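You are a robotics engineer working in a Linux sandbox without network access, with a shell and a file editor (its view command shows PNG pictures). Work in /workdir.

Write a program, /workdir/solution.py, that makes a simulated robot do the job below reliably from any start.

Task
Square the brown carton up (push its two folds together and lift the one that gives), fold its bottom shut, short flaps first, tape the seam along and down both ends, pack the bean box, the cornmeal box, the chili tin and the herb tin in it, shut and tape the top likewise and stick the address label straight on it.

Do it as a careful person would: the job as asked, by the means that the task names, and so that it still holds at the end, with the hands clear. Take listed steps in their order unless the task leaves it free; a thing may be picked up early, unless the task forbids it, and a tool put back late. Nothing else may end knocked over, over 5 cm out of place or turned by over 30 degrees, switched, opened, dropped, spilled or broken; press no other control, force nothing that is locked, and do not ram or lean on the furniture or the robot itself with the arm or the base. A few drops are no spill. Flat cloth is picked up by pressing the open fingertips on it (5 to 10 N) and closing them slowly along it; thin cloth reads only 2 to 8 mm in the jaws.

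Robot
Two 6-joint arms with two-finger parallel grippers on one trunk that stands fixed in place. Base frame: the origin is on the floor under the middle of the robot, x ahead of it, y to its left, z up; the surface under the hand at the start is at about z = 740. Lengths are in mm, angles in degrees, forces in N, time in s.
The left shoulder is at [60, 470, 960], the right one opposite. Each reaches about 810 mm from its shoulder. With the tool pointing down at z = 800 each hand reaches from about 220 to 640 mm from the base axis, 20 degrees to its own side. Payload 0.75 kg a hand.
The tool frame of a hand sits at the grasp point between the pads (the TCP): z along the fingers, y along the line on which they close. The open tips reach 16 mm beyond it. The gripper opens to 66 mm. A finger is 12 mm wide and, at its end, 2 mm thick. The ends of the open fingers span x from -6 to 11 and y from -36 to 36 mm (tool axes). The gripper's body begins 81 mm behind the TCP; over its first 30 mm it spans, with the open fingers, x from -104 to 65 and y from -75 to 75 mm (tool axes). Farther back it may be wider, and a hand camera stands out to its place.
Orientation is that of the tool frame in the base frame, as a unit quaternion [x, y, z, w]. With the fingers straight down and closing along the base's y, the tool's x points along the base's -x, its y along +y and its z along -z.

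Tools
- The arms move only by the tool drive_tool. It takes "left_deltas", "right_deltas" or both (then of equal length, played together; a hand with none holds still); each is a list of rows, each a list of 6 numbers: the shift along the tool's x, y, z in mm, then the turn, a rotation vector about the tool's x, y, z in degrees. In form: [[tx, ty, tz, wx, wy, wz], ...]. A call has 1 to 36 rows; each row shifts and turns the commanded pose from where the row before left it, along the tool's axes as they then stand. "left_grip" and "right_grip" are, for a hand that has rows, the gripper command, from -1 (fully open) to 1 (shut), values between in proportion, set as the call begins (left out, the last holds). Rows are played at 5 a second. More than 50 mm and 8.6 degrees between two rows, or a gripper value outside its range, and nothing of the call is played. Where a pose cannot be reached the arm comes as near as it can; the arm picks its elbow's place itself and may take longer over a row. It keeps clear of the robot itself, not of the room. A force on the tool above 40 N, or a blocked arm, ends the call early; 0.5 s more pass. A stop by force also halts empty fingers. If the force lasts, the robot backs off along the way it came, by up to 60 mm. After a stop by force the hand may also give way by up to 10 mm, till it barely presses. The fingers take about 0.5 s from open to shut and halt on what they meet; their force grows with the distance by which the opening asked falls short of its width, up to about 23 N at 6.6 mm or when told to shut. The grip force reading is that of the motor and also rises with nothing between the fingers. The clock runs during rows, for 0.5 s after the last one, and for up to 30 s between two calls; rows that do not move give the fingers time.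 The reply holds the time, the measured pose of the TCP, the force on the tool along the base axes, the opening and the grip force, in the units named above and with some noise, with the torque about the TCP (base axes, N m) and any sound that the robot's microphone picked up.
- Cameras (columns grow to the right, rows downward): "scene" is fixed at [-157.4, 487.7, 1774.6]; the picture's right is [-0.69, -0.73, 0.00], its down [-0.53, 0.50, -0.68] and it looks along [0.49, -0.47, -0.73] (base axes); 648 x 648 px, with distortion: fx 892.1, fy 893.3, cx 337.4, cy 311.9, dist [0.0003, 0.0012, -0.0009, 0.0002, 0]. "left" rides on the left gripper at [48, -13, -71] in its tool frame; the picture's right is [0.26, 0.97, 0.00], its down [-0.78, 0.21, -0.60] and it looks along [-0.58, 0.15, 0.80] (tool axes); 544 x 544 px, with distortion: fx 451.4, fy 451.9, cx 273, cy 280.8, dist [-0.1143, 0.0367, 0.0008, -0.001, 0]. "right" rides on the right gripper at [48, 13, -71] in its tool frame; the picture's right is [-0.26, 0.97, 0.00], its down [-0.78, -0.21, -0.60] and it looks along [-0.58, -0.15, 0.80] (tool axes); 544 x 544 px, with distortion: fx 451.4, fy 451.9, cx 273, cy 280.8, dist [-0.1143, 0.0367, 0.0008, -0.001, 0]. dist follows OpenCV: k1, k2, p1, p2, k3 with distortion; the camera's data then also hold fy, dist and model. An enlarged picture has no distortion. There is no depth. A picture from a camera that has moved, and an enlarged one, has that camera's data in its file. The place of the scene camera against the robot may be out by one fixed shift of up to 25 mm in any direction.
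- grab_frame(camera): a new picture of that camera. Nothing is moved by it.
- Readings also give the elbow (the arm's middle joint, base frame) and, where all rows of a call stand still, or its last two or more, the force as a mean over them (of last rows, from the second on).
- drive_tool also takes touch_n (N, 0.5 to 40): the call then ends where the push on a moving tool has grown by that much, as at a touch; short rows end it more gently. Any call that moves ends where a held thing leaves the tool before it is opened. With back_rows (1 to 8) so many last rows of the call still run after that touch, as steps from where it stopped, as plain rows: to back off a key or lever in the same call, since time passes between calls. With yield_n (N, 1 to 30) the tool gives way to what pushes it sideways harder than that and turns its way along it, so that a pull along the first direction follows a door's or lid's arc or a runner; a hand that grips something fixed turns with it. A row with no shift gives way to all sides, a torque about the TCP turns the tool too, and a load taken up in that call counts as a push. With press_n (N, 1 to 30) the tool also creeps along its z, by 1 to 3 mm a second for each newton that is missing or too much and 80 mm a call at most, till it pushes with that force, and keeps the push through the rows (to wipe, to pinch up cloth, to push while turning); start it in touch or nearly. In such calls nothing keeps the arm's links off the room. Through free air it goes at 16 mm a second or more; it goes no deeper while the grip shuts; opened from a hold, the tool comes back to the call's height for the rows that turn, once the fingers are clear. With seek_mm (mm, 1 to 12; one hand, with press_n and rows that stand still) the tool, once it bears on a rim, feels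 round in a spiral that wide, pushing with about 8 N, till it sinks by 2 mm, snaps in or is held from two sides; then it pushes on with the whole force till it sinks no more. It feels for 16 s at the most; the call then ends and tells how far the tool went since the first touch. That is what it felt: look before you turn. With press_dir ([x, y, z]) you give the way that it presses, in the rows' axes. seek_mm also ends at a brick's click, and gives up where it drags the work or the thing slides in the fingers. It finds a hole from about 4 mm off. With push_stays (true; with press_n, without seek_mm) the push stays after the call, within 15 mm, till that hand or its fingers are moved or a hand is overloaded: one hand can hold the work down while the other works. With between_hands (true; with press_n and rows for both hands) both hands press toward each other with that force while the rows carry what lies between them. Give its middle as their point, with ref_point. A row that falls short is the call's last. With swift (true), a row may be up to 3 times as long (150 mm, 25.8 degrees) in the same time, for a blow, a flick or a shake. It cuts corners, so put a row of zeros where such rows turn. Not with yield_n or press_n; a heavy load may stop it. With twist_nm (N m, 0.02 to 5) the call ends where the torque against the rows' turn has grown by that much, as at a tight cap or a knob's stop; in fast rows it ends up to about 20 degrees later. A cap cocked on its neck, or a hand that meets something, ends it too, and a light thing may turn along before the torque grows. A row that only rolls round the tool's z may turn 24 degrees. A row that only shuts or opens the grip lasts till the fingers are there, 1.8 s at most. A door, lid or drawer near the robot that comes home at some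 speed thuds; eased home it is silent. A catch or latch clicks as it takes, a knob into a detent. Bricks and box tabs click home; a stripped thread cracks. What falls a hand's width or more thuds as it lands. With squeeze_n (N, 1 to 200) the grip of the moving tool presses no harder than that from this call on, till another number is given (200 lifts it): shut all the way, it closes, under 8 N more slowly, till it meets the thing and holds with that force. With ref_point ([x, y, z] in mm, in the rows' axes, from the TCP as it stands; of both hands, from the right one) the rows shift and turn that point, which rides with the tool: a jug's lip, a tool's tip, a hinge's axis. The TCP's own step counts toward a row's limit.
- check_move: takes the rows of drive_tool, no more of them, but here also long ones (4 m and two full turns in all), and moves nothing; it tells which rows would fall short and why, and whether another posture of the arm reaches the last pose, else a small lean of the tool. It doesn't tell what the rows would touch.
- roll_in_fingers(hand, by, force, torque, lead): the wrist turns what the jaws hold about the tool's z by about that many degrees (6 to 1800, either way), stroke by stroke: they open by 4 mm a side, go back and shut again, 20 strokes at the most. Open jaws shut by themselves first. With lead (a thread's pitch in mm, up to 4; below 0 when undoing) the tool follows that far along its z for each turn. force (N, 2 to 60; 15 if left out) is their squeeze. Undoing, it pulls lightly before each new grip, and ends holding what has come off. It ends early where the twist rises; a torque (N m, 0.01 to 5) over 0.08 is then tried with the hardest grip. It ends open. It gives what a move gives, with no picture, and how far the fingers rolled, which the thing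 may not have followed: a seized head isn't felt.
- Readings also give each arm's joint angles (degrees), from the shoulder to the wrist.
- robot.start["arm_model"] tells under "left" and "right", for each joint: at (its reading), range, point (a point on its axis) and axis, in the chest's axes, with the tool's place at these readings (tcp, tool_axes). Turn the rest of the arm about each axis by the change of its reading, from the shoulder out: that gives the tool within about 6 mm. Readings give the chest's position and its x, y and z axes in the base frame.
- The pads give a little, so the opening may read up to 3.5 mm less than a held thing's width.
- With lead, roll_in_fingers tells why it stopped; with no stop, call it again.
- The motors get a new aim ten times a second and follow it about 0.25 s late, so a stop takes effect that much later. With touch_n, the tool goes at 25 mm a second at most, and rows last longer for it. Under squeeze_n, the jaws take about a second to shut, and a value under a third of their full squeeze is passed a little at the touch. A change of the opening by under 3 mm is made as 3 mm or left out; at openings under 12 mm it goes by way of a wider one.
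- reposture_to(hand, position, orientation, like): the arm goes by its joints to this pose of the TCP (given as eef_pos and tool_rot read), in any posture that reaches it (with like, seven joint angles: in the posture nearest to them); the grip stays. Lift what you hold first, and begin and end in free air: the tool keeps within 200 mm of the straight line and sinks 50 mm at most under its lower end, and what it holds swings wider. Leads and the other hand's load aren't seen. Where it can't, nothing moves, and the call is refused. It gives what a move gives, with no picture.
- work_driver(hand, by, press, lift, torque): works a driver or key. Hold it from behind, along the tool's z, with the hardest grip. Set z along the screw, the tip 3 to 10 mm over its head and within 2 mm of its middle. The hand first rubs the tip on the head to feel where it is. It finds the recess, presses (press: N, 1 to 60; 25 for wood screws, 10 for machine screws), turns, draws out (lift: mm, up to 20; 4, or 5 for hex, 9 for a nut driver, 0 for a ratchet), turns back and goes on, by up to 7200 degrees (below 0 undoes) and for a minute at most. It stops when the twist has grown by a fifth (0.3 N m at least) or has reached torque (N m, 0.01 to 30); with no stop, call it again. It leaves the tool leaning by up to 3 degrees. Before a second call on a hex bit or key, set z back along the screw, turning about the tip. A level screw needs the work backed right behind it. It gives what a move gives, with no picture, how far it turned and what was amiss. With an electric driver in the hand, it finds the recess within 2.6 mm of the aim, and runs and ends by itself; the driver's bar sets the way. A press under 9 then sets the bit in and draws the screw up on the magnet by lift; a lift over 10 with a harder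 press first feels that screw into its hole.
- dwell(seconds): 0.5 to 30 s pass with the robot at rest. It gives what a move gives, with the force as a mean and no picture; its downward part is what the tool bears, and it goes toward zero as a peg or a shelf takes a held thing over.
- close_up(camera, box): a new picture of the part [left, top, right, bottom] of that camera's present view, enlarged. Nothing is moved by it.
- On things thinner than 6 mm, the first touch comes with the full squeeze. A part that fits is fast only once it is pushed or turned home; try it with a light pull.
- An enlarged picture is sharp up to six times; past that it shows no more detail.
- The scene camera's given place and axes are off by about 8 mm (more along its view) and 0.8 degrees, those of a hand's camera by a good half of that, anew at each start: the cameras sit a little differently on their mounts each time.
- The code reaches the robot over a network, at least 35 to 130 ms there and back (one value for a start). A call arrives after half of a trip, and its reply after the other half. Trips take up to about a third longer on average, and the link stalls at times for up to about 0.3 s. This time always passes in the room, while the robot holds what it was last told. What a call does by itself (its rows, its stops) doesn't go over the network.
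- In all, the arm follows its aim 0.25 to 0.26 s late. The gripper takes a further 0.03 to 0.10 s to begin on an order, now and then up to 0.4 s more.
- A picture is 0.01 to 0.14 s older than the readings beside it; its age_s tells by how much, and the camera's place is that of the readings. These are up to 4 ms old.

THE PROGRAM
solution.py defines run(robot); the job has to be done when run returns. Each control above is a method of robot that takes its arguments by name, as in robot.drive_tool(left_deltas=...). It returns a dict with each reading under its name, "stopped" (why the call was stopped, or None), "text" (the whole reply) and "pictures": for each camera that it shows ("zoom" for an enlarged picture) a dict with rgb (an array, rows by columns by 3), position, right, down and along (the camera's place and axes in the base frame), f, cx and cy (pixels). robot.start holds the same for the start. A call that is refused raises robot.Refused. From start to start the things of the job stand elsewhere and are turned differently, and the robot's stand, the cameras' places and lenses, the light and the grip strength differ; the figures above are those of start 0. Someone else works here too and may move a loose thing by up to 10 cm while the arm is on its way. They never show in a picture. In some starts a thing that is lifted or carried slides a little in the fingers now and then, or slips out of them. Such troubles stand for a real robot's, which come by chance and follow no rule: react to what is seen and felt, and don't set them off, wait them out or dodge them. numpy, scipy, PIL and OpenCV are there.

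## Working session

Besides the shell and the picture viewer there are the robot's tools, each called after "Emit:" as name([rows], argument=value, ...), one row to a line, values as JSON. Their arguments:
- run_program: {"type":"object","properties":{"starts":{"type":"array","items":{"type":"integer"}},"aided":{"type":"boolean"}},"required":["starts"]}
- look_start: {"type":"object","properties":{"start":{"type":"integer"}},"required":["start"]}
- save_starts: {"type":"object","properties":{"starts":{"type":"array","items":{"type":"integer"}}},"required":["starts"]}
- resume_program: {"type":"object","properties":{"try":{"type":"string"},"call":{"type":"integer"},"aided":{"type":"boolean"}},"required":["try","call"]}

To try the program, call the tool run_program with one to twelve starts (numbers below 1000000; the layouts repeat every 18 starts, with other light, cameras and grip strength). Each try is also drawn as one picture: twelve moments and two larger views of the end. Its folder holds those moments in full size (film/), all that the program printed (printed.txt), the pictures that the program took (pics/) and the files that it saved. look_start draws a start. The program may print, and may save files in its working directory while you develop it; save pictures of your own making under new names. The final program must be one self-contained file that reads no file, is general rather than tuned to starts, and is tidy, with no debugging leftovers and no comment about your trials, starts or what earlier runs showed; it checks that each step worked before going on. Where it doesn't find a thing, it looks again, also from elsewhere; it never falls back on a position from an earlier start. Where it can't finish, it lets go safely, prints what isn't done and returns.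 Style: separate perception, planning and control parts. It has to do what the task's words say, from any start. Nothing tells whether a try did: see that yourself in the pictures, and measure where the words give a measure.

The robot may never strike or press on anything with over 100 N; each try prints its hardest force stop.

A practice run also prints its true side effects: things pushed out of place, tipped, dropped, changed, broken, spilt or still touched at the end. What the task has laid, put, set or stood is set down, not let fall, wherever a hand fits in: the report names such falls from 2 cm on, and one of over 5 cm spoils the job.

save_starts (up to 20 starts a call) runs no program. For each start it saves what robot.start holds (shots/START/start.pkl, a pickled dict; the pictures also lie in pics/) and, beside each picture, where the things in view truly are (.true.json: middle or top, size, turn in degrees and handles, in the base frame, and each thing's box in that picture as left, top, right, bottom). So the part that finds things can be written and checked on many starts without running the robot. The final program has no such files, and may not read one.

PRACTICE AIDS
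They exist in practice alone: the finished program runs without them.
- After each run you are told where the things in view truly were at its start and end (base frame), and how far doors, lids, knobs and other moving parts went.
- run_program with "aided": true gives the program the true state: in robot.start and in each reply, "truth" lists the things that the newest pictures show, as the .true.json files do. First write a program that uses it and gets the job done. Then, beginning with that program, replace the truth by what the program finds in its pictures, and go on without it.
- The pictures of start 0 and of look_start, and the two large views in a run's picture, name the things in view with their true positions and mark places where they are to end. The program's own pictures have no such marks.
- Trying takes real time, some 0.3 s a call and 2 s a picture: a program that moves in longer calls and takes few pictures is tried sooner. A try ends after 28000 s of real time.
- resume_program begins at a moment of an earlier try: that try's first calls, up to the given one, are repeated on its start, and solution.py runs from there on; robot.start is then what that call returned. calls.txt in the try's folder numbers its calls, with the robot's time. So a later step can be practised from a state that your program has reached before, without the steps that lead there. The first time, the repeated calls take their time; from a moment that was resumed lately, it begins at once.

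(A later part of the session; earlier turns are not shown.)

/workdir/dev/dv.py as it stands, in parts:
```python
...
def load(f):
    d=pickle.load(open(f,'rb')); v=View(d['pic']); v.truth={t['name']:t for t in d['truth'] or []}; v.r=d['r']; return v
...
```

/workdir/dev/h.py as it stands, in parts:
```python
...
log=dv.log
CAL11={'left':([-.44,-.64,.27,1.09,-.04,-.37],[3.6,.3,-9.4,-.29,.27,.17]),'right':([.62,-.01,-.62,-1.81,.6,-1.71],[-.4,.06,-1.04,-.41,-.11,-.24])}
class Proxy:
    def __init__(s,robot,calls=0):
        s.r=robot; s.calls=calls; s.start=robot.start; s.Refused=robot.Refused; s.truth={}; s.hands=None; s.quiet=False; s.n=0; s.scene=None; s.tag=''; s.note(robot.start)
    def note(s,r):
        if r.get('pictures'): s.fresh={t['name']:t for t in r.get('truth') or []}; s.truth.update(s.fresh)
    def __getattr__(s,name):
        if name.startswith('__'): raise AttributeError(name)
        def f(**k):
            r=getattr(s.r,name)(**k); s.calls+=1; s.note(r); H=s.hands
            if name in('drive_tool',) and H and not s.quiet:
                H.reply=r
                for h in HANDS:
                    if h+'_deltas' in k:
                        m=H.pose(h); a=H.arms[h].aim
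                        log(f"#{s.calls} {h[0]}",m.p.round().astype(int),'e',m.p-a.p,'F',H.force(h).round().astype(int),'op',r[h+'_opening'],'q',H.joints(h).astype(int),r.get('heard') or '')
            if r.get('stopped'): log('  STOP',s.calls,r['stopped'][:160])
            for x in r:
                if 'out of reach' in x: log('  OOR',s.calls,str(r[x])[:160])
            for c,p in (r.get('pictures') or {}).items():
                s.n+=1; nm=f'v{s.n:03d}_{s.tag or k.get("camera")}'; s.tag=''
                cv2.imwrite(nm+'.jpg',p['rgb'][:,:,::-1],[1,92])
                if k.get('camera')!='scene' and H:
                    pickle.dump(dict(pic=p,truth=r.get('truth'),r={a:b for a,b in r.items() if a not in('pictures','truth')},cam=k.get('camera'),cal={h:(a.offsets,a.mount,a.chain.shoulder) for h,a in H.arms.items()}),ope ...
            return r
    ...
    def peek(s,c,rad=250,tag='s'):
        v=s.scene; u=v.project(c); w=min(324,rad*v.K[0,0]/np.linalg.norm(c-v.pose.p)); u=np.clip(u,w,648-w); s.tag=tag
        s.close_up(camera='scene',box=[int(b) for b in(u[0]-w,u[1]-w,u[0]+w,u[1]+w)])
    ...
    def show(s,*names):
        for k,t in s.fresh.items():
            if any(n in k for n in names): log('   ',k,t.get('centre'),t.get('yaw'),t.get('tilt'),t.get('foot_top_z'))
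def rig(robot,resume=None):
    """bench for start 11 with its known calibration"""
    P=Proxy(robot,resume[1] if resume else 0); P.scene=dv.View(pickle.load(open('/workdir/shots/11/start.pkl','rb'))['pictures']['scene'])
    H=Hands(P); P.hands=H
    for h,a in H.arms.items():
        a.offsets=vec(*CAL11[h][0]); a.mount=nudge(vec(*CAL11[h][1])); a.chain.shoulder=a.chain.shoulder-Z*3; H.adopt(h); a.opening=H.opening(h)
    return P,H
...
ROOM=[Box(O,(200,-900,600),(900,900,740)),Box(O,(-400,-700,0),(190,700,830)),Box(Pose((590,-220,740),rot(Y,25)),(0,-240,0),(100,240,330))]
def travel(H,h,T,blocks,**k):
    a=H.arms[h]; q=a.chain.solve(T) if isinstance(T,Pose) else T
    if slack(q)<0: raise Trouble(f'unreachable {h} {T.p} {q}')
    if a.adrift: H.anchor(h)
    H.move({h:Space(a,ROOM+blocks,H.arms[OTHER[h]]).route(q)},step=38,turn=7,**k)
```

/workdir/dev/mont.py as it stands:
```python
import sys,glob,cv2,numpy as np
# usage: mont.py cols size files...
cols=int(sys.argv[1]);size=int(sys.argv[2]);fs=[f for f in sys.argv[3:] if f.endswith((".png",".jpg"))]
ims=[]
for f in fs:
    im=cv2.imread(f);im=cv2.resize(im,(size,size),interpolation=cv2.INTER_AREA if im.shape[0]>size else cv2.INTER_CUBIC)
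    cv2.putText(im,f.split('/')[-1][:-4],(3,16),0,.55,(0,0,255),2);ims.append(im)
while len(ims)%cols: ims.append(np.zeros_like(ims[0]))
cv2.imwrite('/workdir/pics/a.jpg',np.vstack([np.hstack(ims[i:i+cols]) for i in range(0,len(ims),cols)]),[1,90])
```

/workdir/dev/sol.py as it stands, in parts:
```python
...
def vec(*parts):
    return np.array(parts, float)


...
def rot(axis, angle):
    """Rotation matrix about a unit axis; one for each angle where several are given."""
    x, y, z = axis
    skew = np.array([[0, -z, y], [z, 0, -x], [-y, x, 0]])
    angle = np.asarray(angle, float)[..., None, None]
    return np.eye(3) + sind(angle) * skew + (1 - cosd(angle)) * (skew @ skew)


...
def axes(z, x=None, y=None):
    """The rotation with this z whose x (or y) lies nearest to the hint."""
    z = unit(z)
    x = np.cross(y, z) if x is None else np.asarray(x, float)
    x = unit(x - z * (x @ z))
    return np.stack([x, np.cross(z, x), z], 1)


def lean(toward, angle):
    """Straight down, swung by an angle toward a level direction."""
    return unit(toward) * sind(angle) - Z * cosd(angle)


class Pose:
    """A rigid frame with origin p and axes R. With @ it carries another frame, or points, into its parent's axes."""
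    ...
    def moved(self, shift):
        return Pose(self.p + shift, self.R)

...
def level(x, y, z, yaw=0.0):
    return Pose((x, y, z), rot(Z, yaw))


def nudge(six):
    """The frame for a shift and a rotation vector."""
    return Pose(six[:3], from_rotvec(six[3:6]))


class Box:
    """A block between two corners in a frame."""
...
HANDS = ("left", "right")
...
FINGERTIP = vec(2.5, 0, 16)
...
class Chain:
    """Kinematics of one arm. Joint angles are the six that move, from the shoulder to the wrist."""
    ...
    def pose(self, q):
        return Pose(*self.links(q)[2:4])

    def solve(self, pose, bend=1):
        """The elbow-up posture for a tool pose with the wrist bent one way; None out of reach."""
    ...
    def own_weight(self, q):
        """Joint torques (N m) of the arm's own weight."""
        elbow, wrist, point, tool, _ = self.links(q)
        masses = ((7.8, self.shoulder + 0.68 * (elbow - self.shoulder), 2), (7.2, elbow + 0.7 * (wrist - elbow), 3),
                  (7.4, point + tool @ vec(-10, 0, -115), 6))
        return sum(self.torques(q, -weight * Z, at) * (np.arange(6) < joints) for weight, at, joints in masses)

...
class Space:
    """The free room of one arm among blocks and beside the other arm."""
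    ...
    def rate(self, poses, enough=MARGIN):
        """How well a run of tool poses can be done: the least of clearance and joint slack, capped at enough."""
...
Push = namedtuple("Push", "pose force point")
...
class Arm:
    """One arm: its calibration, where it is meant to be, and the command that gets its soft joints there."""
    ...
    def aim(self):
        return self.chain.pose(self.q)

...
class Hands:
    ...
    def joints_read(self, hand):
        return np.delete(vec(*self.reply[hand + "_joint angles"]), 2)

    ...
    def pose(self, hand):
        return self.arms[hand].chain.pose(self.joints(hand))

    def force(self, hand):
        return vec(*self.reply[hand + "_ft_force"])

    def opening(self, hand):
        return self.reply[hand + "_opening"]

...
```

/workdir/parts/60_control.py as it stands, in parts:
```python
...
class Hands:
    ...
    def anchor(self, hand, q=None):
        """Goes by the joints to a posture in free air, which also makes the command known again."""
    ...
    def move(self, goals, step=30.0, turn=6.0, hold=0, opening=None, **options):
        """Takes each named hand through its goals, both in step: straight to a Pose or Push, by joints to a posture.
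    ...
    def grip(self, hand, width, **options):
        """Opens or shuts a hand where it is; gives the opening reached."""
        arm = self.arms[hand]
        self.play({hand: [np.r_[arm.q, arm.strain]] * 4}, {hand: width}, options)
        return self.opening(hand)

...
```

View /workdir/pics/a.jpg

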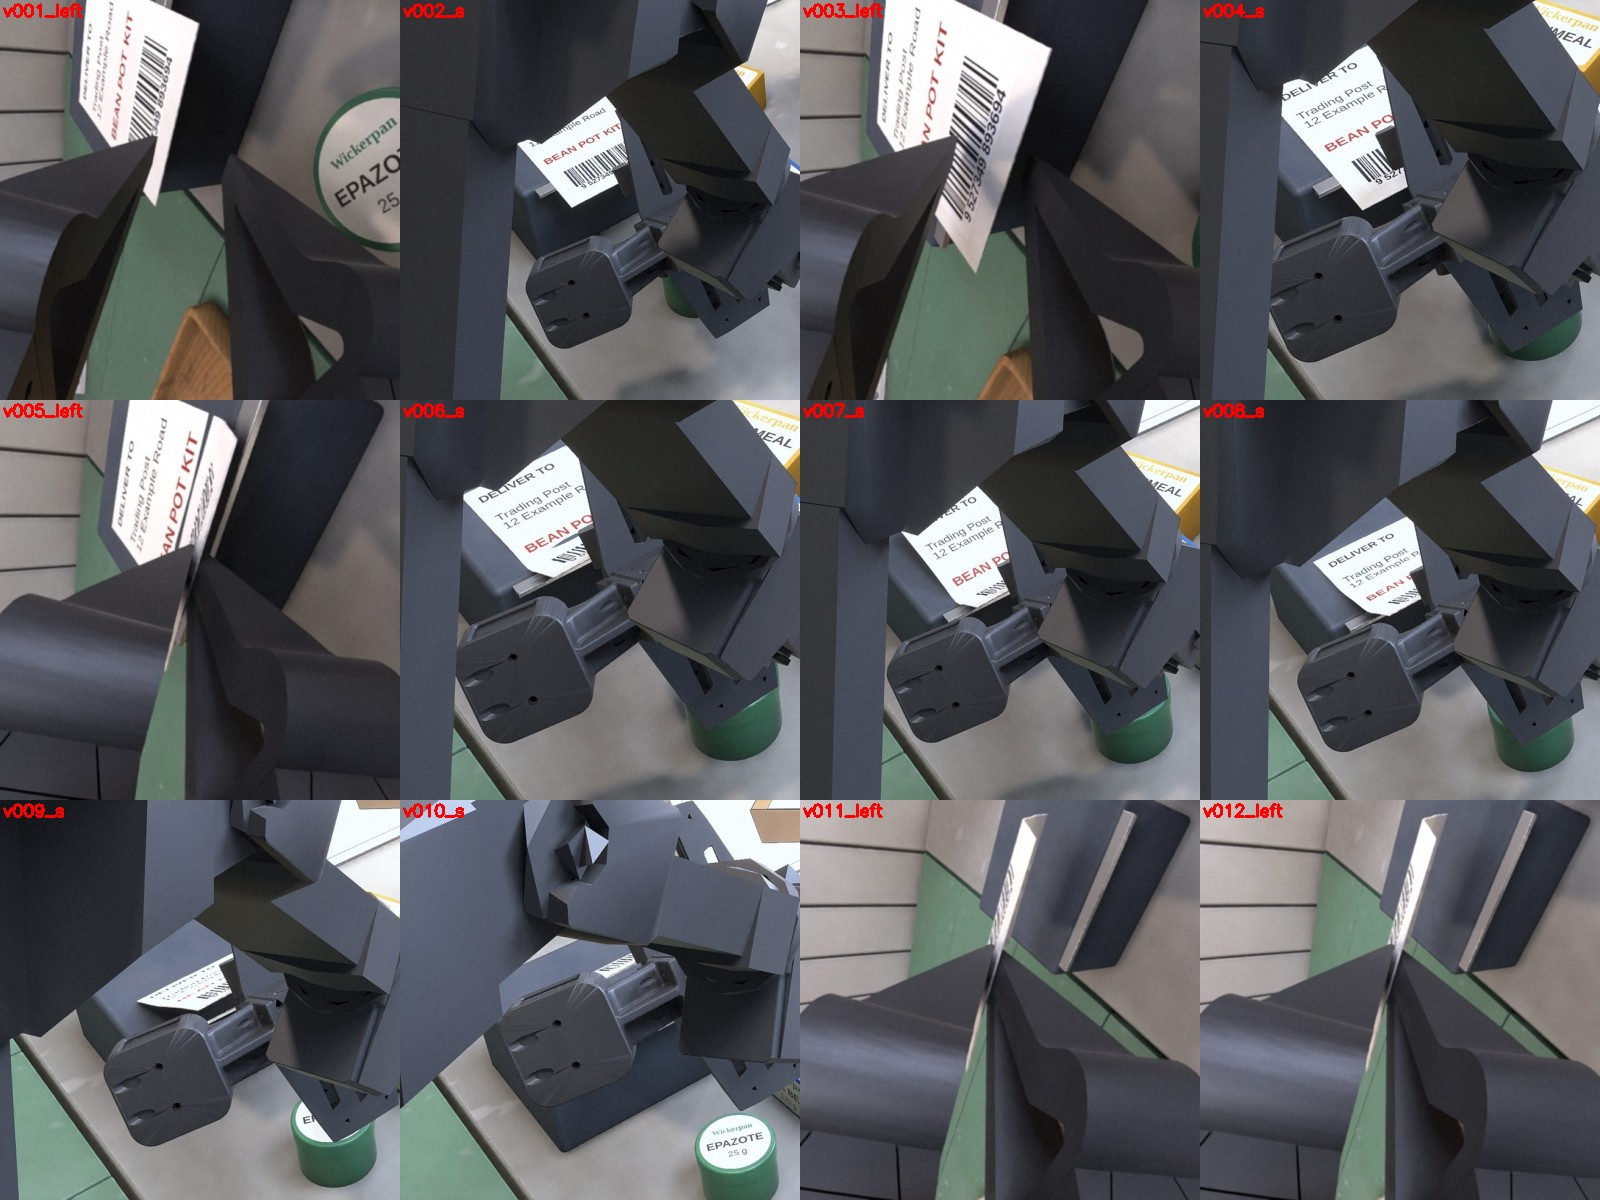

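```bash
cd /workdir && cat > dev/exp.py <<'E'
from h import *
def run(robot):
    P,H=rig(robot,('068_start11',242)); C=level(385,-107,918.5,9); L=level(502,193,815,0)
    B=[Box(C,(-112,-78,-178),(112,78,0)),Box(L,(-34,-60,-75),(86,60,0)),Box(O,(270,30,740),(610,200,780))]
    def hold(x,z,t=32): 
        R=C.R@axes(lean(X,90-t),y=-Z); return Pose(C@vec(x,37,z)-R@FINGERTIP,R)
    def see(): P.peek(C@vec(0,37,10),130); P.show('address')
    H.anchor('left'); H.move({'left':H.arms['left'].aim.moved(Z*110)})
    travel(H,'left',hold(-17,110),B)
    travel(H,'right',H.arms['right'].chain.solve(Pose(C@vec(60,-150,90),axes(lean(Y,35),x=-Y))),B,opening={'right':0})
    for x,z in((-17,80),(-17,66),(-27,45),(-36,22),(-40,6)):
        H.move({'left':hold(x,z)},step=5); see()
    def dab(x,y,z): R=C.R@axes(lean(vec(-1,1,0),25),x=-Y); return Pose(C@vec(x,y,z)-R@FINGERTIP,R)
    log(Space(H.arms['right'],ROOM,H.arms['left']).rate([dab(30,37,0)]))
    H.move({'right':[dab(30,20,40),dab(30,37,10)]}); H.move({'right':Push(dab(30,37,0),-6*Z,C@vec(30,37,0))},step=4,hold=2); see()
    H.grip('left',10); see()
    H.move({'left':hold(-70,12)},step=5); see()
    H.move({'left':hold(-110,70).moved(Y*100)}); see()
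    H.move({'right':[Push(dab(x,37,0),-6*Z,C@vec(x,37,0)) for x in(0,-48)]},step=8,hold=2); see()
    H.move({'right':[dab(-48,37,30),dab(-48,-100,80)]}); see(); P.grab_frame(camera='right'); log(P.calls)
E

```

```text
(no output)
```

Emit:
resume_program(try="068_start11", call=242, aided=true)

```text
start 11: the program crashed; ended at 489 s after 2 calls; force stops 0; side effects: parcel label is still touched; picture: runs/069_start11/film.png
truly, at the start (base frame, mm): brown carton middle [372.0, -107.0, 742.0], turned -90.0 degrees; bean box middle [430.0, 91.0, 760.0], turned -176.0 degrees; brown carton inside top [327.0, -107.0, 818.0], turned -90.0 degrees; cornmeal box middle [554.0, 62.0, 760.0], turned -156.0 degrees; chili tin middle [297.0, 93.0, 760.0], turned 0.0 degrees; herb tin middle [383.0, 175.0, 760.0], turned -113.0 degrees; address label middle [502.0, 193.0, 815.0], turned -90.0 degrees; label feeder middle [528.0, 193.0, 777.0], turned -90.0 degrees; brown carton left bottom flap middle [287.0, -72.0, 748.0], turned to 0.0 degrees (shut 90.0, open 0.0); brown carton left wall middle [372.0, -72.0, 748.0], turned to 2.0 degrees (shut 90.0, open 0.0); brown carton front bottom flap middle [283.0, -107.0, 742.0], turned to 0.0 degrees (shut 90.0, open 0.0); brown carton back wall middle [372.0, -257.0, 751.0], turned to 178.0 degrees (shut 90.0, open 0.0); brown carton back bottom flap middle [283.0, -257.0, 751.0], turned to 0.0 degrees (shut 90.0, open 0.0); brown carton left top flap middle [457.0, -72.0, 748.0], turned to 0.0 degrees (shut 90.0, open 0.0); brown carton front top flap middle [461.0, -107.0, 742.0], turned to 0.0 degrees (shut 90.0, open 0.0); wooden tray middle [347.0, 440.0, 752.0], turned -90.0 degrees
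truly, at the end (base frame, mm): brown carton middle [373.0, -31.0, 866.0], turned -171.0 degrees; bean box middle [430.0, 91.0, 760.0], turned -176.0 degrees; brown carton inside top [385.0, -107.0, 911.0], turned -171.0 degrees; cornmeal box middle [554.0, 62.0, 760.0], turned -156.0 degrees; chili tin middle [297.0, 93.0, 760.0], turned 0.0 degrees; herb tin middle [383.0, 175.0, 760.0], turned -113.0 degrees; address label middle [451.0, 193.0, 996.0], turned -88.0 degrees; red tape gun middle [391.0, -486.0, 769.0], turned 3.0 degrees; label feeder middle [528.0, 193.0, 777.0], turned -90.0 degrees; brown carton front bottom flap middle [379.0, -69.0, 917.0], turned to 90.4 degrees (shut 90.0, open 0.0); brown carton left wall middle [496.0, -89.0, 866.0], turned to 89.9 degrees (shut 90.0, open 0.0); brown carton front top flap middle [374.0, -35.0, 778.0], turned to 6.0 degrees (shut 90.0, open 0.0); brown carton right bottom flap middle [313.0, -119.0, 913.0], turned to 90.4 degrees (shut 90.0, open 0.0); brown carton back bottom flap middle [391.0, -145.0, 917.0], turned to 90.3 degrees (shut 90.0, open 0.0); brown carton back wall middle [398.0, -183.0, 866.0], turned to 90.1 degrees (shut 90.0, open 0.0); wooden tray middle [347.0, 440.0, 752.0], turned -90.0 degrees
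truly, parts that move: brown carton left bottom flap turns from 90 (shut) to 0 (open) degrees: 0 at the start, 0 to 0 on the way, 0 at the end; brown carton left wall turns from 90 (shut) to 0 (open) degrees: 2 at the start, 2 to 89.9 on the way, 89.9 at the end; brown carton front bottom flap turns from 90 (shut) to 0 (open) degrees: 0 at the start, 0 to 90.4 on the way, 90.4 at the end; brown carton back wall turns from 90 (shut) to 0 (open) degrees: 178 at the start, 90.1 to 178 on the way, 90.1 at the end; brown carton back bottom flap turns from 90 (shut) to 0 (open) degrees: 0 at the start, 0 to 90.3 on the way, 90.3 at the end; brown carton left top flap turns from 90 (shut) to 0 (open) degrees: 0 at the start, 0 to 1.4 on the way, 1.4 at the end; brown carton front top flap turns from 90 (shut) to 0 (open) degrees: 0 at the start, 0 to 6 on the way, 6 at the end; brown carton right bottom flap turns from 90 (shut) to 0 (open) degrees: 90.4 at the start, 90.4 to 90.4 on the way, 90.4 at the end
Traceback (most recent call last):
  File "solution.py", line 6, in run
    exp.run(robot)
    ~~~~~~~^^^^^^^
  File "/workdir/dev/exp.py", line 9, in run
    travel(H,'left',hold(-17,110),B)
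    ~~~~~~^^^^^^^^^^^^^^^^^^^^^^^^^^
  File "/workdir/dev/h.py", line 53, in travel
    if slack(q)<0: raise Trouble(f'unreachable {h} {T.p} {q}')
                   ^^^^^^^^^^^^^^^^^^^^^^^^^^^^^^^^^^^^^^^^^^^
sol.Trouble: unreachable left [ 348.6  -72.8 1037. ] None
```

```bash
cd /workdir && N=60 W=200 ./last 4 400
```

```text
/workdir/runs/069_start11
#244 l [ 408  196 1034] e [ 0.2 -0.5 -3.4] F [ 0  0 -2] op 0.0 q [  56   -1  114  -65   51 -175] 
    ~~~~~~^^^^^^^^^^^^^^^^^^^^^^^^^^
  File "/workdir/dev/h.py", line 53, in travel
    if slack(q)<0: raise Trouble(f'unreachable {h} {T.p} {q}')
                   ^^^^^^^^^^^^^^^^^^^^^^^^^^^^^^^^^^^^^^^^^^^
sol.Trouble: unreachable left [ 348.6  -72.8 1037. ] None[ WARN:0@0.006] global loadsave.cpp:275 findDecoder imread_('v*.jpg'): can't open/read file: check file path/integrity
Traceback (most recent call last):
  File "/workdir/dev/mont.py", line 6, in <module>
    im=cv2.imread(f);im=cv2.resize(im,(size,size),interpolation=cv2.INTER_AREA if im.shape[0]>size else cv2.INTER_CUBIC)
                                                                                  ^^^^^^^^
AttributeError: 'NoneType' object has no attribute 'shape'
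```

View /workdir/pics/a.jpg

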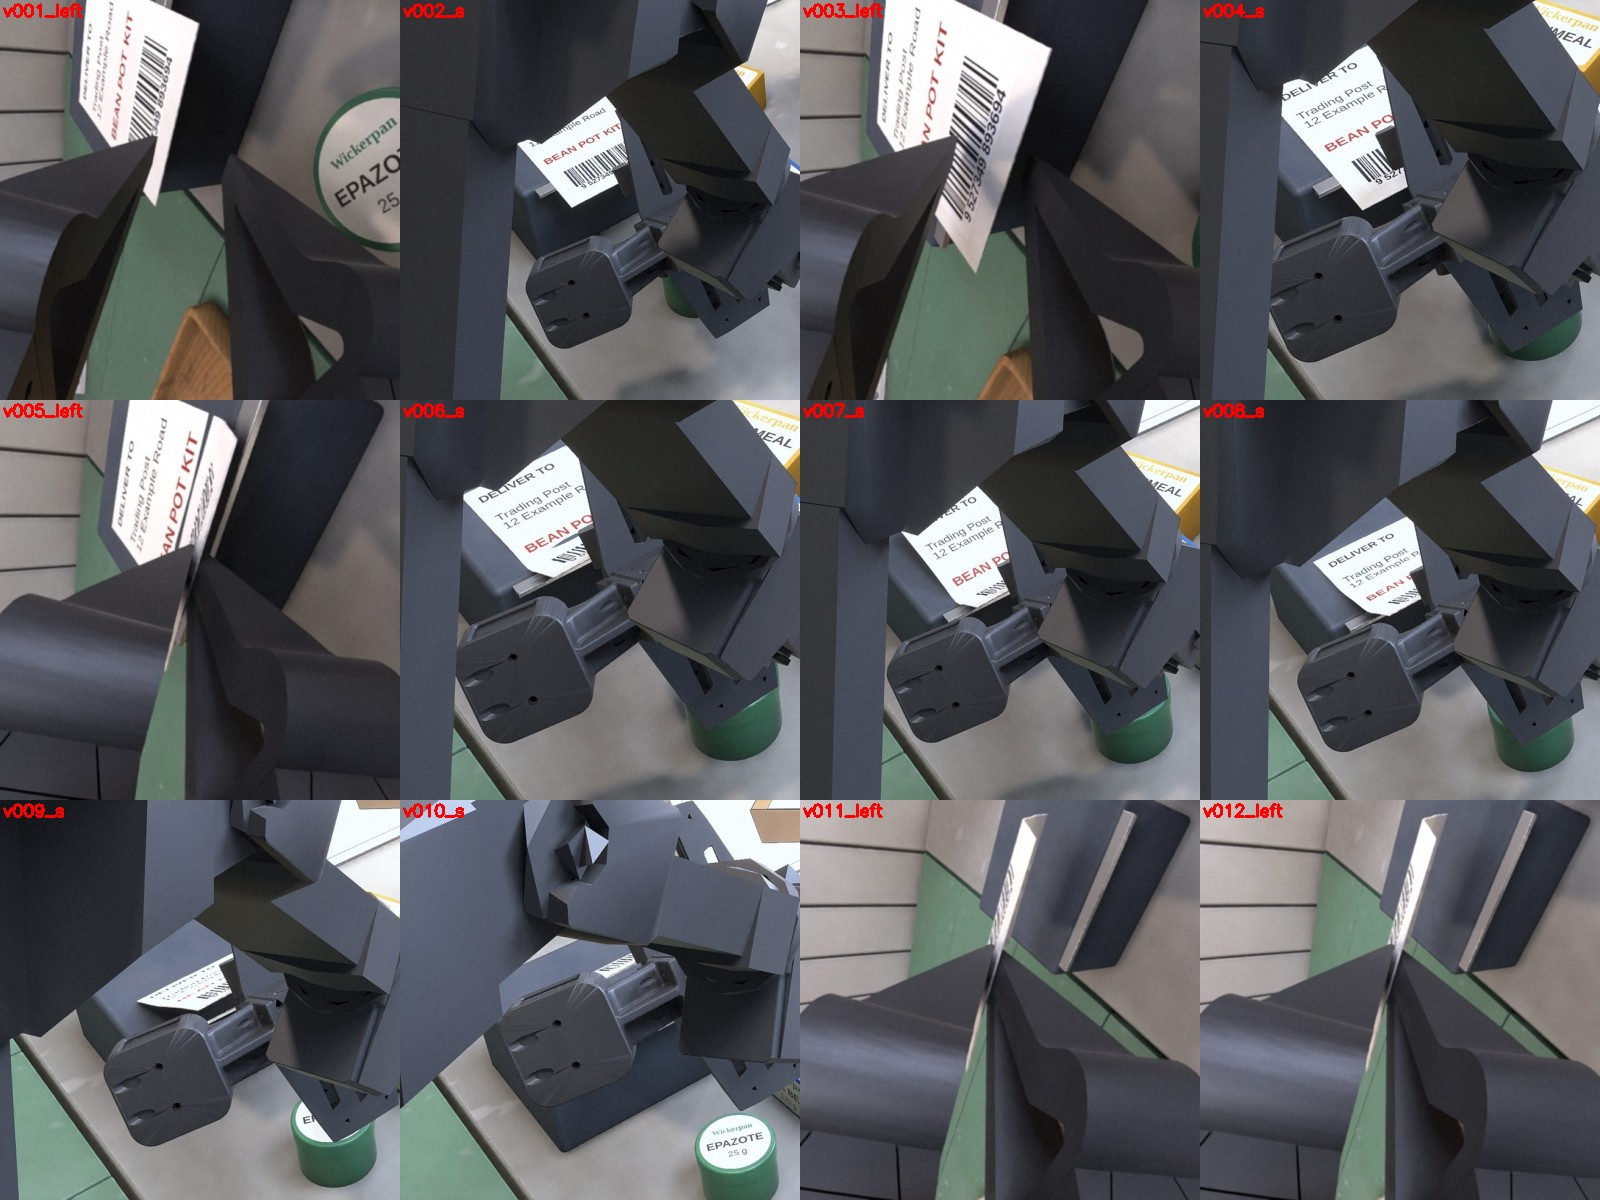

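```bash
cd /workdir && cat > dev/dry.py <<'E'
"""kinematic dry run of dev/exp.py: dry.py RUN (takes the joints from that run's last reply or call)"""
import sys,os,pickle,re
os.makedirs('/tmp/dry',exist_ok=True); os.chdir('/tmp/dry'); open('log.txt','w').close()
from h import *
import exp
class Fake:
    class Refused(Exception): pass
    def __init__(s,run,call):
        f=f'/workdir/runs/{run}/replies.pkl'; s.ch={h:Chain(h) for h in HANDS}; s.op={h:66. for h in HANDS}; s.truth=[]
        if os.path.exists(f):
            R={}
            with open(f,'rb') as fh:
                while True:
                    try: n,r=pickle.load(fh); R[n]=r
                    except EOFError: break
            r=R[max(n for n in R if n<=call and 'left_joint angles' in R[n])]; s.q={h:np.delete(vec(*r[h+'_joint angles']),2) for h in HANDS}; s.op={h:r[h+'_opening'] for h in HANDS}
            s.truth=list({t['name']:t for n in R if n<=call for t in R[n].get('truth') or []}.values())
        else: s.q=pickle.loads(pickle.load(open(f'/workdir/runs/{run}/hist.pkl','rb'))[call])[3]
        s.cmd={h:s.ch[h].pose(s.q[h]) for h in HANDS}; s.start=s.reply()
    def reply(s):
        r={'stopped':None,'time':0}
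        for h in HANDS: r.update({h+'_joint angles':np.insert(s.q[h]+Arm.SAG*s.ch[h].own_weight(s.q[h]),2,0),h+'_ft_force':[0,0,0],h+'_moment':[0,0,0],h+'_opening':s.op[h]})
        return r
    def drive_tool(s,**k):
        for h in HANDS:
            for row in k.get(h+'_deltas',[]):
                s.cmd[h]=s.cmd[h]@nudge(vec(*row)); q=s.ch[h].solve(s.cmd[h])
                if q is None: log('DRY: command out of reach',h,s.cmd[h].p)
                else: s.q[h]=q
            if h+'_grip' in k: s.op[h]=33*(1-k[h+'_grip'])
        return s.reply()
    def reposture_to(s,hand,like,**k): s.q[hand]=np.delete(vec(*like),2); s.cmd[hand]=s.ch[hand].pose(s.q[hand]); return s.reply()
    def dwell(s,**k): return s.reply()
    def grab_frame(s,**k): return {'stopped':None}
    close_up=grab_frame
Proxy.dry=True
try: exp.run(Fake(*exp.FROM)); print('dry ok')
except Exception as e: print(''.join(traceback.format_exc().splitlines(True)[-9:]))
print(os.popen('tail -%s log.txt'%(sys.argv[1] if sys.argv[1:] else 4)).read())
E
python3 - <<'E'
import re
s=open('/workdir/dev/h.py').read()
s=s.replace("class Proxy:\n","class Proxy:\n    dry=False\n")
s=s.replace("s.note(r); H=s.hands\n","s.note(r); H=s.hands\n            with open('replies.pkl','ab') as fh: pickle.dump((s.calls,{a:b for a,b in r.items() if a not in('pictures','text')}),fh)\n")
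s=s.replace("s.tag=''; s.note(robot.start)","s.tag=''; s.fresh={}; s.note(robot.start)\n        with open('replies.pkl','ab') as fh: pickle.dump((calls,{a:b for a,b in robot.start.items() if a not in('pictures','text')}),fh)")
open('/workdir/dev/h.py','w').write(s)
E
cat > solution.py <<'E'
import sys, shutil, traceback
sys.path.insert(0,'/workdir/dev')
def run(robot):
    shutil.copy('/workdir/dev/exp.py','exp_used.txt'); shutil.copy('/workdir/dev/sol.py','sol_used.txt')
    import exp
    try: exp.run(robot)
    except Exception: exp.log(traceback.format_exc()[-900:])
E
cat > last <<'E'
#!/bin/bash
# last [cols size [files]]: print log of newest run and montage
d=$(ls -dt /workdir/runs/* | head -1); [ -n "$R" ] && d=/workdir/runs/$R; echo $d; cd $d; cut -c1-${W:-200} log.txt | tail -${N:-60}; tail -5 printed.txt | cut -c1-300
if [ -n "$1" ]; then c=$1; s=$2; shift; shift; /workdir/py -c "import cv2,numpy;cv2.imwrite('/workdir/pics/a.jpg',numpy.zeros((8,8)))"; /workdir/py /workdir/dev/mont.py $c $s ${@:-v*.jpg} 2>/dev/null; fi
E
cat > dev/exp.py <<'E'
from h import *
FROM=('058_start11',217)
def run(robot):
    P,H=rig(robot,FROM); C=level(385,-107,918.5,9); L=level(502,193,815,0)
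    B=[Box(C,(-112,-78,-178),(112,78,0)),Box(L,(-34,-60,-75),(86,60,0)),Box(O,(270,30,740),(610,200,780))]
    def hold(F,x,z,t=32,az=-38): 
        R=F.R@rot(Y,t)@rot(Z,az)@axes(X,y=-Z); return Pose(F@vec(x,0,z)-R@FINGERTIP,R)
    def see(): P.peek(C@vec(0,37,10),130); P.show('address')
    travel(H,'right',Pose(C@vec(60,-150,90),axes(lean(Y,35),x=-Y)),B,opening={'right':0})
    travel(H,'left',hold(L,-75,8),B,opening={'left':16})
    H.move({'left':[hold(L,-65,0),hold(L,-44,0)]},step=6); P.grab_frame(camera='left'); H.grip('left',0); P.grab_frame(camera='left')
    H.move({'left':[hold(L,-44,15),hold(L,-75,60),hold(L,-85,110),hold(L,-85,200)]},step=12); P.peek(L.p+Z*150,200); P.show('address')
    D=C@Pose((0,37,0))
    H.move({'left':hold(D,-17,110)})
    for x,z in((-17,80),(-17,66),(-27,45),(-38,22),(-43,6)):
        H.move({'left':hold(D,x,z)},step=5); see()
    def dab(x,y,z): R=C.R@axes(lean(vec(-.3,1,0),25),x=-Y); return Pose(C@vec(x,y,z)-R@FINGERTIP,R)
    log(Space(H.arms['right'],ROOM,H.arms['left']).rate([dab(30,37,0)]))
    H.move({'right':[dab(30,20,40),dab(30,37,10)]}); H.move({'right':Push(dab(30,37,0),-6*Z,C@vec(30,37,0))},step=4,hold=2); see()
    H.grip('left',10); see()
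    H.move({'left':hold(D,-70,12)},step=5); see()
    H.move({'left':hold(D,-110,70).moved(Y*100)}); see()
    H.move({'right':[Push(dab(x,37,0),-6*Z,C@vec(x,37,0)) for x in(0,-48)]},step=8,hold=2); see()
    H.move({'right':[dab(-48,37,30),dab(-48,-100,80)]}); see(); P.grab_frame(camera='right'); log(P.calls)
E
./py dev/dry.py 8
```

```text
  File "/workdir/dev/dry.py", line 37, in <module>
    try: exp.run(Fake(*exp.FROM)); print('dry ok')
         ~~~~~~~^^^^^^^^^^^^^^^^^
  File "/workdir/dev/exp.py", line 14, in run
    H.move({'left':hold(D,-17,110)})
    ~~~~~~^^^^^^^^^^^^^^^^^^^^^^^^^^
  File "/workdir/dev/sol.py", line 480, in move
    raise Trouble(f"the {hand} wrist would have to turn over on the way")
sol.Trouble: the left wrist would have to turn over on the way

#219 r [ 469 -243 1008] e [ 0.8  2.5 -0.6] F [0 0 0] op 0.0 q [ 15  14  87  35  71 -84] 
#221 l [416 208 824] e [-1.8  3.6 -4.9] F [0 0 0] op 16.0 q [ 32  26 139 168  50 -65] 
#222 l [451 205 819] e [ 2.   0.2 -1.9] F [0 0 0] op 16.0 q [ 28  29 132 163  47 -63] 
#224 l [451 205 819] e [ 2.   0.2 -1.9] F [0 0 0] op 0.0 q [ 28  29 132 163  47 -63] 
#226 l [ 408  203 1027] e [ 0.1 -1.7  6.2] F [0 0 0] op 0.0 q [ 33 -11 132 129  10 -22] 
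```

```bash
cd /workdir && cat > /tmp/a.py <<'E'
from h import *
a=Arm('left'); a.opening=0
def hold(F,x,z,t,az,s): 
    R=F.R@rot(Y,t)@rot(Z,az)@axes(X,y=-Z*s); return Pose(F@vec(x,0,z)-R@FINGERTIP,R)
for s in(1,-1):
 for t in(30,40,50):
  for az in(0,-15,-30,-45):
    o=[]
    for L in(level(502,193,815,0),level(406,133,815,16),level(573,202,815,0),level(502,42,815,0)):
        o.append(Space(a,ROOM[:2]).rate([hold(L,-75,8,t,az,s),hold(L,-44,0,t,az,s),hold(L,-75,70,t,az,s)]))
    for C in(level(385,-107,918,9),level(400,-170,845,0),level(400,-170,845,-12),level(400,-120,845,0),level(400,-120,845,-12),level(400,-70,845,0)):
        D=C@Pose((0,37,0)); o.append(Space(a,ROOM[:2]).rate([hold(D,x,z,t,az,s) for x,z in((-17,85),(-43,6),(-70,12))]))
    print(s,t,az,np.maximum(o,-99).astype(int))
E
./py /tmp/a.py
```

```text
1 30 0 [ 22  16  22  22 -99 -99 -99 -99 -99  18]
1 30 -15 [22 13 22 22  7  0  0 19 22 19]
1 30 -30 [-99  15   1  22  22  22  22  22  22  22]
1 30 -45 [ 22  16  22 -99  22  22 -99  22 -99  22]
1 40 0 [ 22  18  22  19 -99 -99 -99 -99 -99 -99]
1 40 -15 [ 22  14  22  22 -99 -99 -99 -99 -99  14]
1 40 -30 [-99  14  22  22  11 -99 -99  22 -99  22]
1 40 -45 [ 22  21  22  10  22  15 -99  14   7  20]
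1 50 0 [-99  22 -99 -99 -99 -99 -99 -99   3 -99]
1 50 -15 [  4  22 -99 -99 -99 -99  12 -99 -99 -99]
1 50 -30 [  7  21  16   3 -99 -99   7 -99 -99 -99]
1 50 -45 [ 22  22  22  22 -99 -99   4 -99  21 -99]
-1 30 0 [ 22  18  22  22 -99 -99  22  18  22  18]
-1 30 -15 [22 13 22 22 22 18 22 18 22 18]
-1 30 -30 [-99  14 -99  22  22  22  22  22  22  22]
-1 30 -45 [ 22  20  22 -99  22  22 -99  22 -99  22]
-1 40 0 [ 22  20  22  22 -99 -99   3  22  22  22]
-1 40 -15 [22 15 22 22 22 22 22 22 22 22]
-1 40 -30 [-99  14  22  22  22  22  22  22  22  22]
-1 40 -45 [ 22  19  22   7  22  17 -99  14   3  19]
-1 50 0 [ 22  22  22  22 -99 -99 -99  12  22  22]
-1 50 -15 [19 22  2 22 22 22 22 22 22 22]
-1 50 -30 [  5  22 -99   3  22  22  22  22  10  22]
-1 50 -45 [ 18  21 -99  22  22   5 -99 -99 -99 -99]
```

```bash
cd /workdir && sed -i 's/t=32,az=-38/t=36,az=-15/; s/axes(X,y=-Z); return/axes(X,y=Z); return/' dev/exp.py && ./py dev/dry.py 2
```

```text
dry ok
#250 r [ 355 -220 1014] e [-1.2 -2.9  0.3] F [0 0 0] op 0.0 q [ 27   3  97  25  79 -74] 
252
```

Emit:
resume_program(try="058_start11", call=217, aided=true)

```text
start 11: the program ran to its end; ended at 503 s after 35 calls; force stops 0; side effects: none; picture: runs/070_start11/film.png
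truly, at the start (base frame, mm): brown carton middle [372.0, -107.0, 742.0], turned -90.0 degrees; bean box middle [430.0, 91.0, 760.0], turned -176.0 degrees; brown carton inside top [327.0, -107.0, 818.0], turned -90.0 degrees; cornmeal box middle [554.0, 62.0, 760.0], turned -156.0 degrees; chili tin middle [297.0, 93.0, 760.0], turned 0.0 degrees; herb tin middle [383.0, 175.0, 760.0], turned -113.0 degrees; address label middle [502.0, 193.0, 815.0], turned -90.0 degrees; label feeder middle [528.0, 193.0, 777.0], turned -90.0 degrees; brown carton left bottom flap middle [287.0, -72.0, 748.0], turned to 0.0 degrees (shut 90.0, open 0.0); brown carton left wall middle [372.0, -72.0, 748.0], turned to 2.0 degrees (shut 90.0, open 0.0); brown carton front bottom flap middle [283.0, -107.0, 742.0], turned to 0.0 degrees (shut 90.0, open 0.0); brown carton back wall middle [372.0, -257.0, 751.0], turned to 178.0 degrees (shut 90.0, open 0.0); brown carton back bottom flap middle [283.0, -257.0, 751.0], turned to 0.0 degrees (shut 90.0, open 0.0); brown carton left top flap middle [457.0, -72.0, 748.0], turned to 0.0 degrees (shut 90.0, open 0.0); brown carton front top flap middle [461.0, -107.0, 742.0], turned to 0.0 degrees (shut 90.0, open 0.0); wooden tray middle [347.0, 440.0, 752.0], turned -90.0 degrees
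truly, at the end (base frame, mm): brown carton middle [298.0, -49.0, 866.0], turned -170.0 degrees; bean box middle [430.0, 91.0, 760.0], turned -176.0 degrees; brown carton inside top [311.0, -124.0, 911.0], turned -170.0 degrees; cornmeal box middle [554.0, 62.0, 760.0], turned -156.0 degrees; chili tin middle [297.0, 93.0, 760.0], turned 0.0 degrees; herb tin middle [383.0, 175.0, 760.0], turned -113.0 degrees; address label middle [308.0, -81.0, 920.0], turned -75.0 degrees; brown carton back bottom flap middle [318.0, -162.0, 917.0], turned to 90.3 degrees (shut 90.0, open 0.0); brown carton front bottom flap middle [304.0, -86.0, 917.0], turned to 90.3 degrees (shut 90.0, open 0.0); brown carton left bottom flap middle [384.0, -111.0, 913.0], turned to 90.0 degrees (shut 90.0, open 0.0); brown carton back wall middle [325.0, -200.0, 866.0], turned to 90.1 degrees (shut 90.0, open 0.0); brown carton right bottom flap middle [239.0, -137.0, 913.0], turned to 90.0 degrees (shut 90.0, open 0.0); brown carton left wall middle [421.0, -105.0, 866.0], turned to 89.9 degrees (shut 90.0, open 0.0); brown carton right wall middle [201.0, -144.0, 866.0], turned to 89.9 degrees (shut 90.0, open 0.0); brown carton front top flap middle [298.0, -53.0, 778.0], turned to 5.6 degrees (shut 90.0, open 0.0); brown carton back top flap middle [325.0, -200.0, 778.0], turned to 0.1 degrees (shut 90.0, open 0.0)
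truly, parts that move: brown carton left bottom flap turns from 90 (shut) to 0 (open) degrees: 0 at the start, 0 to 90.4 on the way, 90 at the end; brown carton left wall turns from 90 (shut) to 0 (open) degrees: 2 at the start, 2 to 89.9 on the way, 89.9 at the end; brown carton front bottom flap turns from 90 (shut) to 0 (open) degrees: 0 at the start, 0 to 90.4 on the way, 90.3 at the end; brown carton back wall turns from 90 (shut) to 0 (open) degrees: 178 at the start, 90.1 to 178 on the way, 90.1 at the end; brown carton back bottom flap turns from 90 (shut) to 0 (open) degrees: 0 at the start, 0 to 90.3 on the way, 90.3 at the end; brown carton left top flap turns from 90 (shut) to 0 (open) degrees: 0 at the start, 0 to 1.4 on the way, 1.4 at the end; brown carton front top flap turns from 90 (shut) to 0 (open) degrees: 0 at the start, 0 to 6.1 on the way, 5.6 at the end; brown carton right bottom flap turns from 90 (shut) to 0 (open) degrees: 90.4 at the start, 90 to 90.4 on the way, 90 at the end
```

```bash
cd /workdir && N=60 W=200 ./last 5 330
```

```text
/workdir/runs/070_start11
#219 r [ 466 -244 1008] e [-2.   2.1 -0.2] F [-4 -1 -1] op 0.0 q [ 15  13  88  35  71 -84] 
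#221 l [414 194 834] e [ 0.4 -1.2  1.2] F [ 0 -1  1] op 16.4 q [  48   21  132 -132   34   76] 
#222 l [445 194 825] e [-0.4 -0.6  0.6] F [-3  2  1] op 16.4 q [  44   24  127 -137   31   78] 
#224 l [447 190 833] e [ 2.1 -5.1  9. ] F [-11   7  14] op 2.1 q [  44   24  127 -138   33   78] 
#226 l [ 404  195 1023] e [ 0.2 -0.1 -1.9] F [ 0  0 -2] op 0.0 q [ 49  -7 122 -62  29   0] 
    address label [450.0, 199.0, 979.0] -85.0 47 [938.0, 1021.0]
#228 l [ 348  -73 1039] e [-1.8 -0.1  1.2] F [-1  7 -1] op 0.0 q [ 76  37  53 -53  70  -1] 
#229 l [ 349  -74 1011] e [ 0.1 -0.2  3.3] F [ 0 -1  2] op 0.0 q [ 76  38  57 -55  67   2] 
    address label [393.0, -63.0, 969.0] -76.0 48 [927.0, 1010.0]
#231 l [349 -74 996] e [ 0.1 -0.3  1.8] F [ 0 -1  1] op 0.0 q [ 76  39  59 -56  66   4] 
    address label [397.0, -62.0, 956.0] -77.0 41 [918.0, 993.0]
#233 l [341 -75 976] e [ 1.3 -0.1  3. ] F [0 0 2] op 0.0 q [ 77  39  61 -57  65   8] 
    address label [394.0, -63.0, 947.0] -76.0 29 [918.0, 975.0]
#235 l [330 -76 954] e [1.3 0.7 3.6] F [ 0 -2  2] op 0.0 q [ 78  40  64 -58  64  12] 
    address label [387.0, -63.0, 935.0] -76.0 14 [918.0, 953.0]
#237 l [327 -78 943] e [ 3.  -0.1  8.8] F [ 0 -1  4] op 0.3 q [ 78  41  65 -60  63  15] 
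    address label [384.0, -65.0, 930.0] -76.0 1 [918.0, 941.0]
22.0
#239 r [408 -71 941] e [-3.1 -1.4 -3.5] F [-4 -3 -1] op 0.0 q [ 39  32  68  25  74 -63] 
#240 r [411 -70 936] e [-0.2 -0.1  2.4] F [ 1 -2 16] op 0.0 q [ 39  32  69  25  73 -64] 
    address label [384.0, -64.0, 929.0] -76.0 1 [918.0, 941.0]
#242 l [327 -77 943] e [3.6 0.4 8.6] F [ 0 -1  0] op 10.1 q [ 78  41  65 -60  63  15] 
    address label [383.0, -64.0, 928.0] -76.0 0 [918.0, 937.0]
#244 l [297 -82 939] e [ 0.4  0.1 -1. ] F [ 1  1 -1] op 10.1 q [ 81  41  65 -59  66  15] 
    address label [381.0, -65.0, 920.0] -76.0 0 [918.0, 922.0]
#246 l [258  11 996] e [ 0.7 -1.  -2. ] F [ 0 -4 -1] op 10.1 q [ 85  19  92 -60  67  21] 
    address label [381.0, -65.0, 920.0] -76.0 0 [918.0, 922.0]
#248 r [343 -84 937] e [ 8.  -2.3  3.1] F [6 3 8] op 0.0 q [ 44  19  89  26  63 -62] 
    address label [313.0, -80.0, 920.0] -76.0 0 [918.0, 921.0]
#250 r [ 357 -216 1012] e [ 0.7  0.8 -1.9] F [3 3 1] op 0.0 q [ 28   4  96  25  79 -73] 
    address label [308.0, -81.0, 920.0] -75.0 0 [918.0, 921.0]
252[ WARN:0@0.006] global loadsave.cpp:1063 imwrite_ Unsupported depth image for selected encoder is fallbacked to CV_8U.
```

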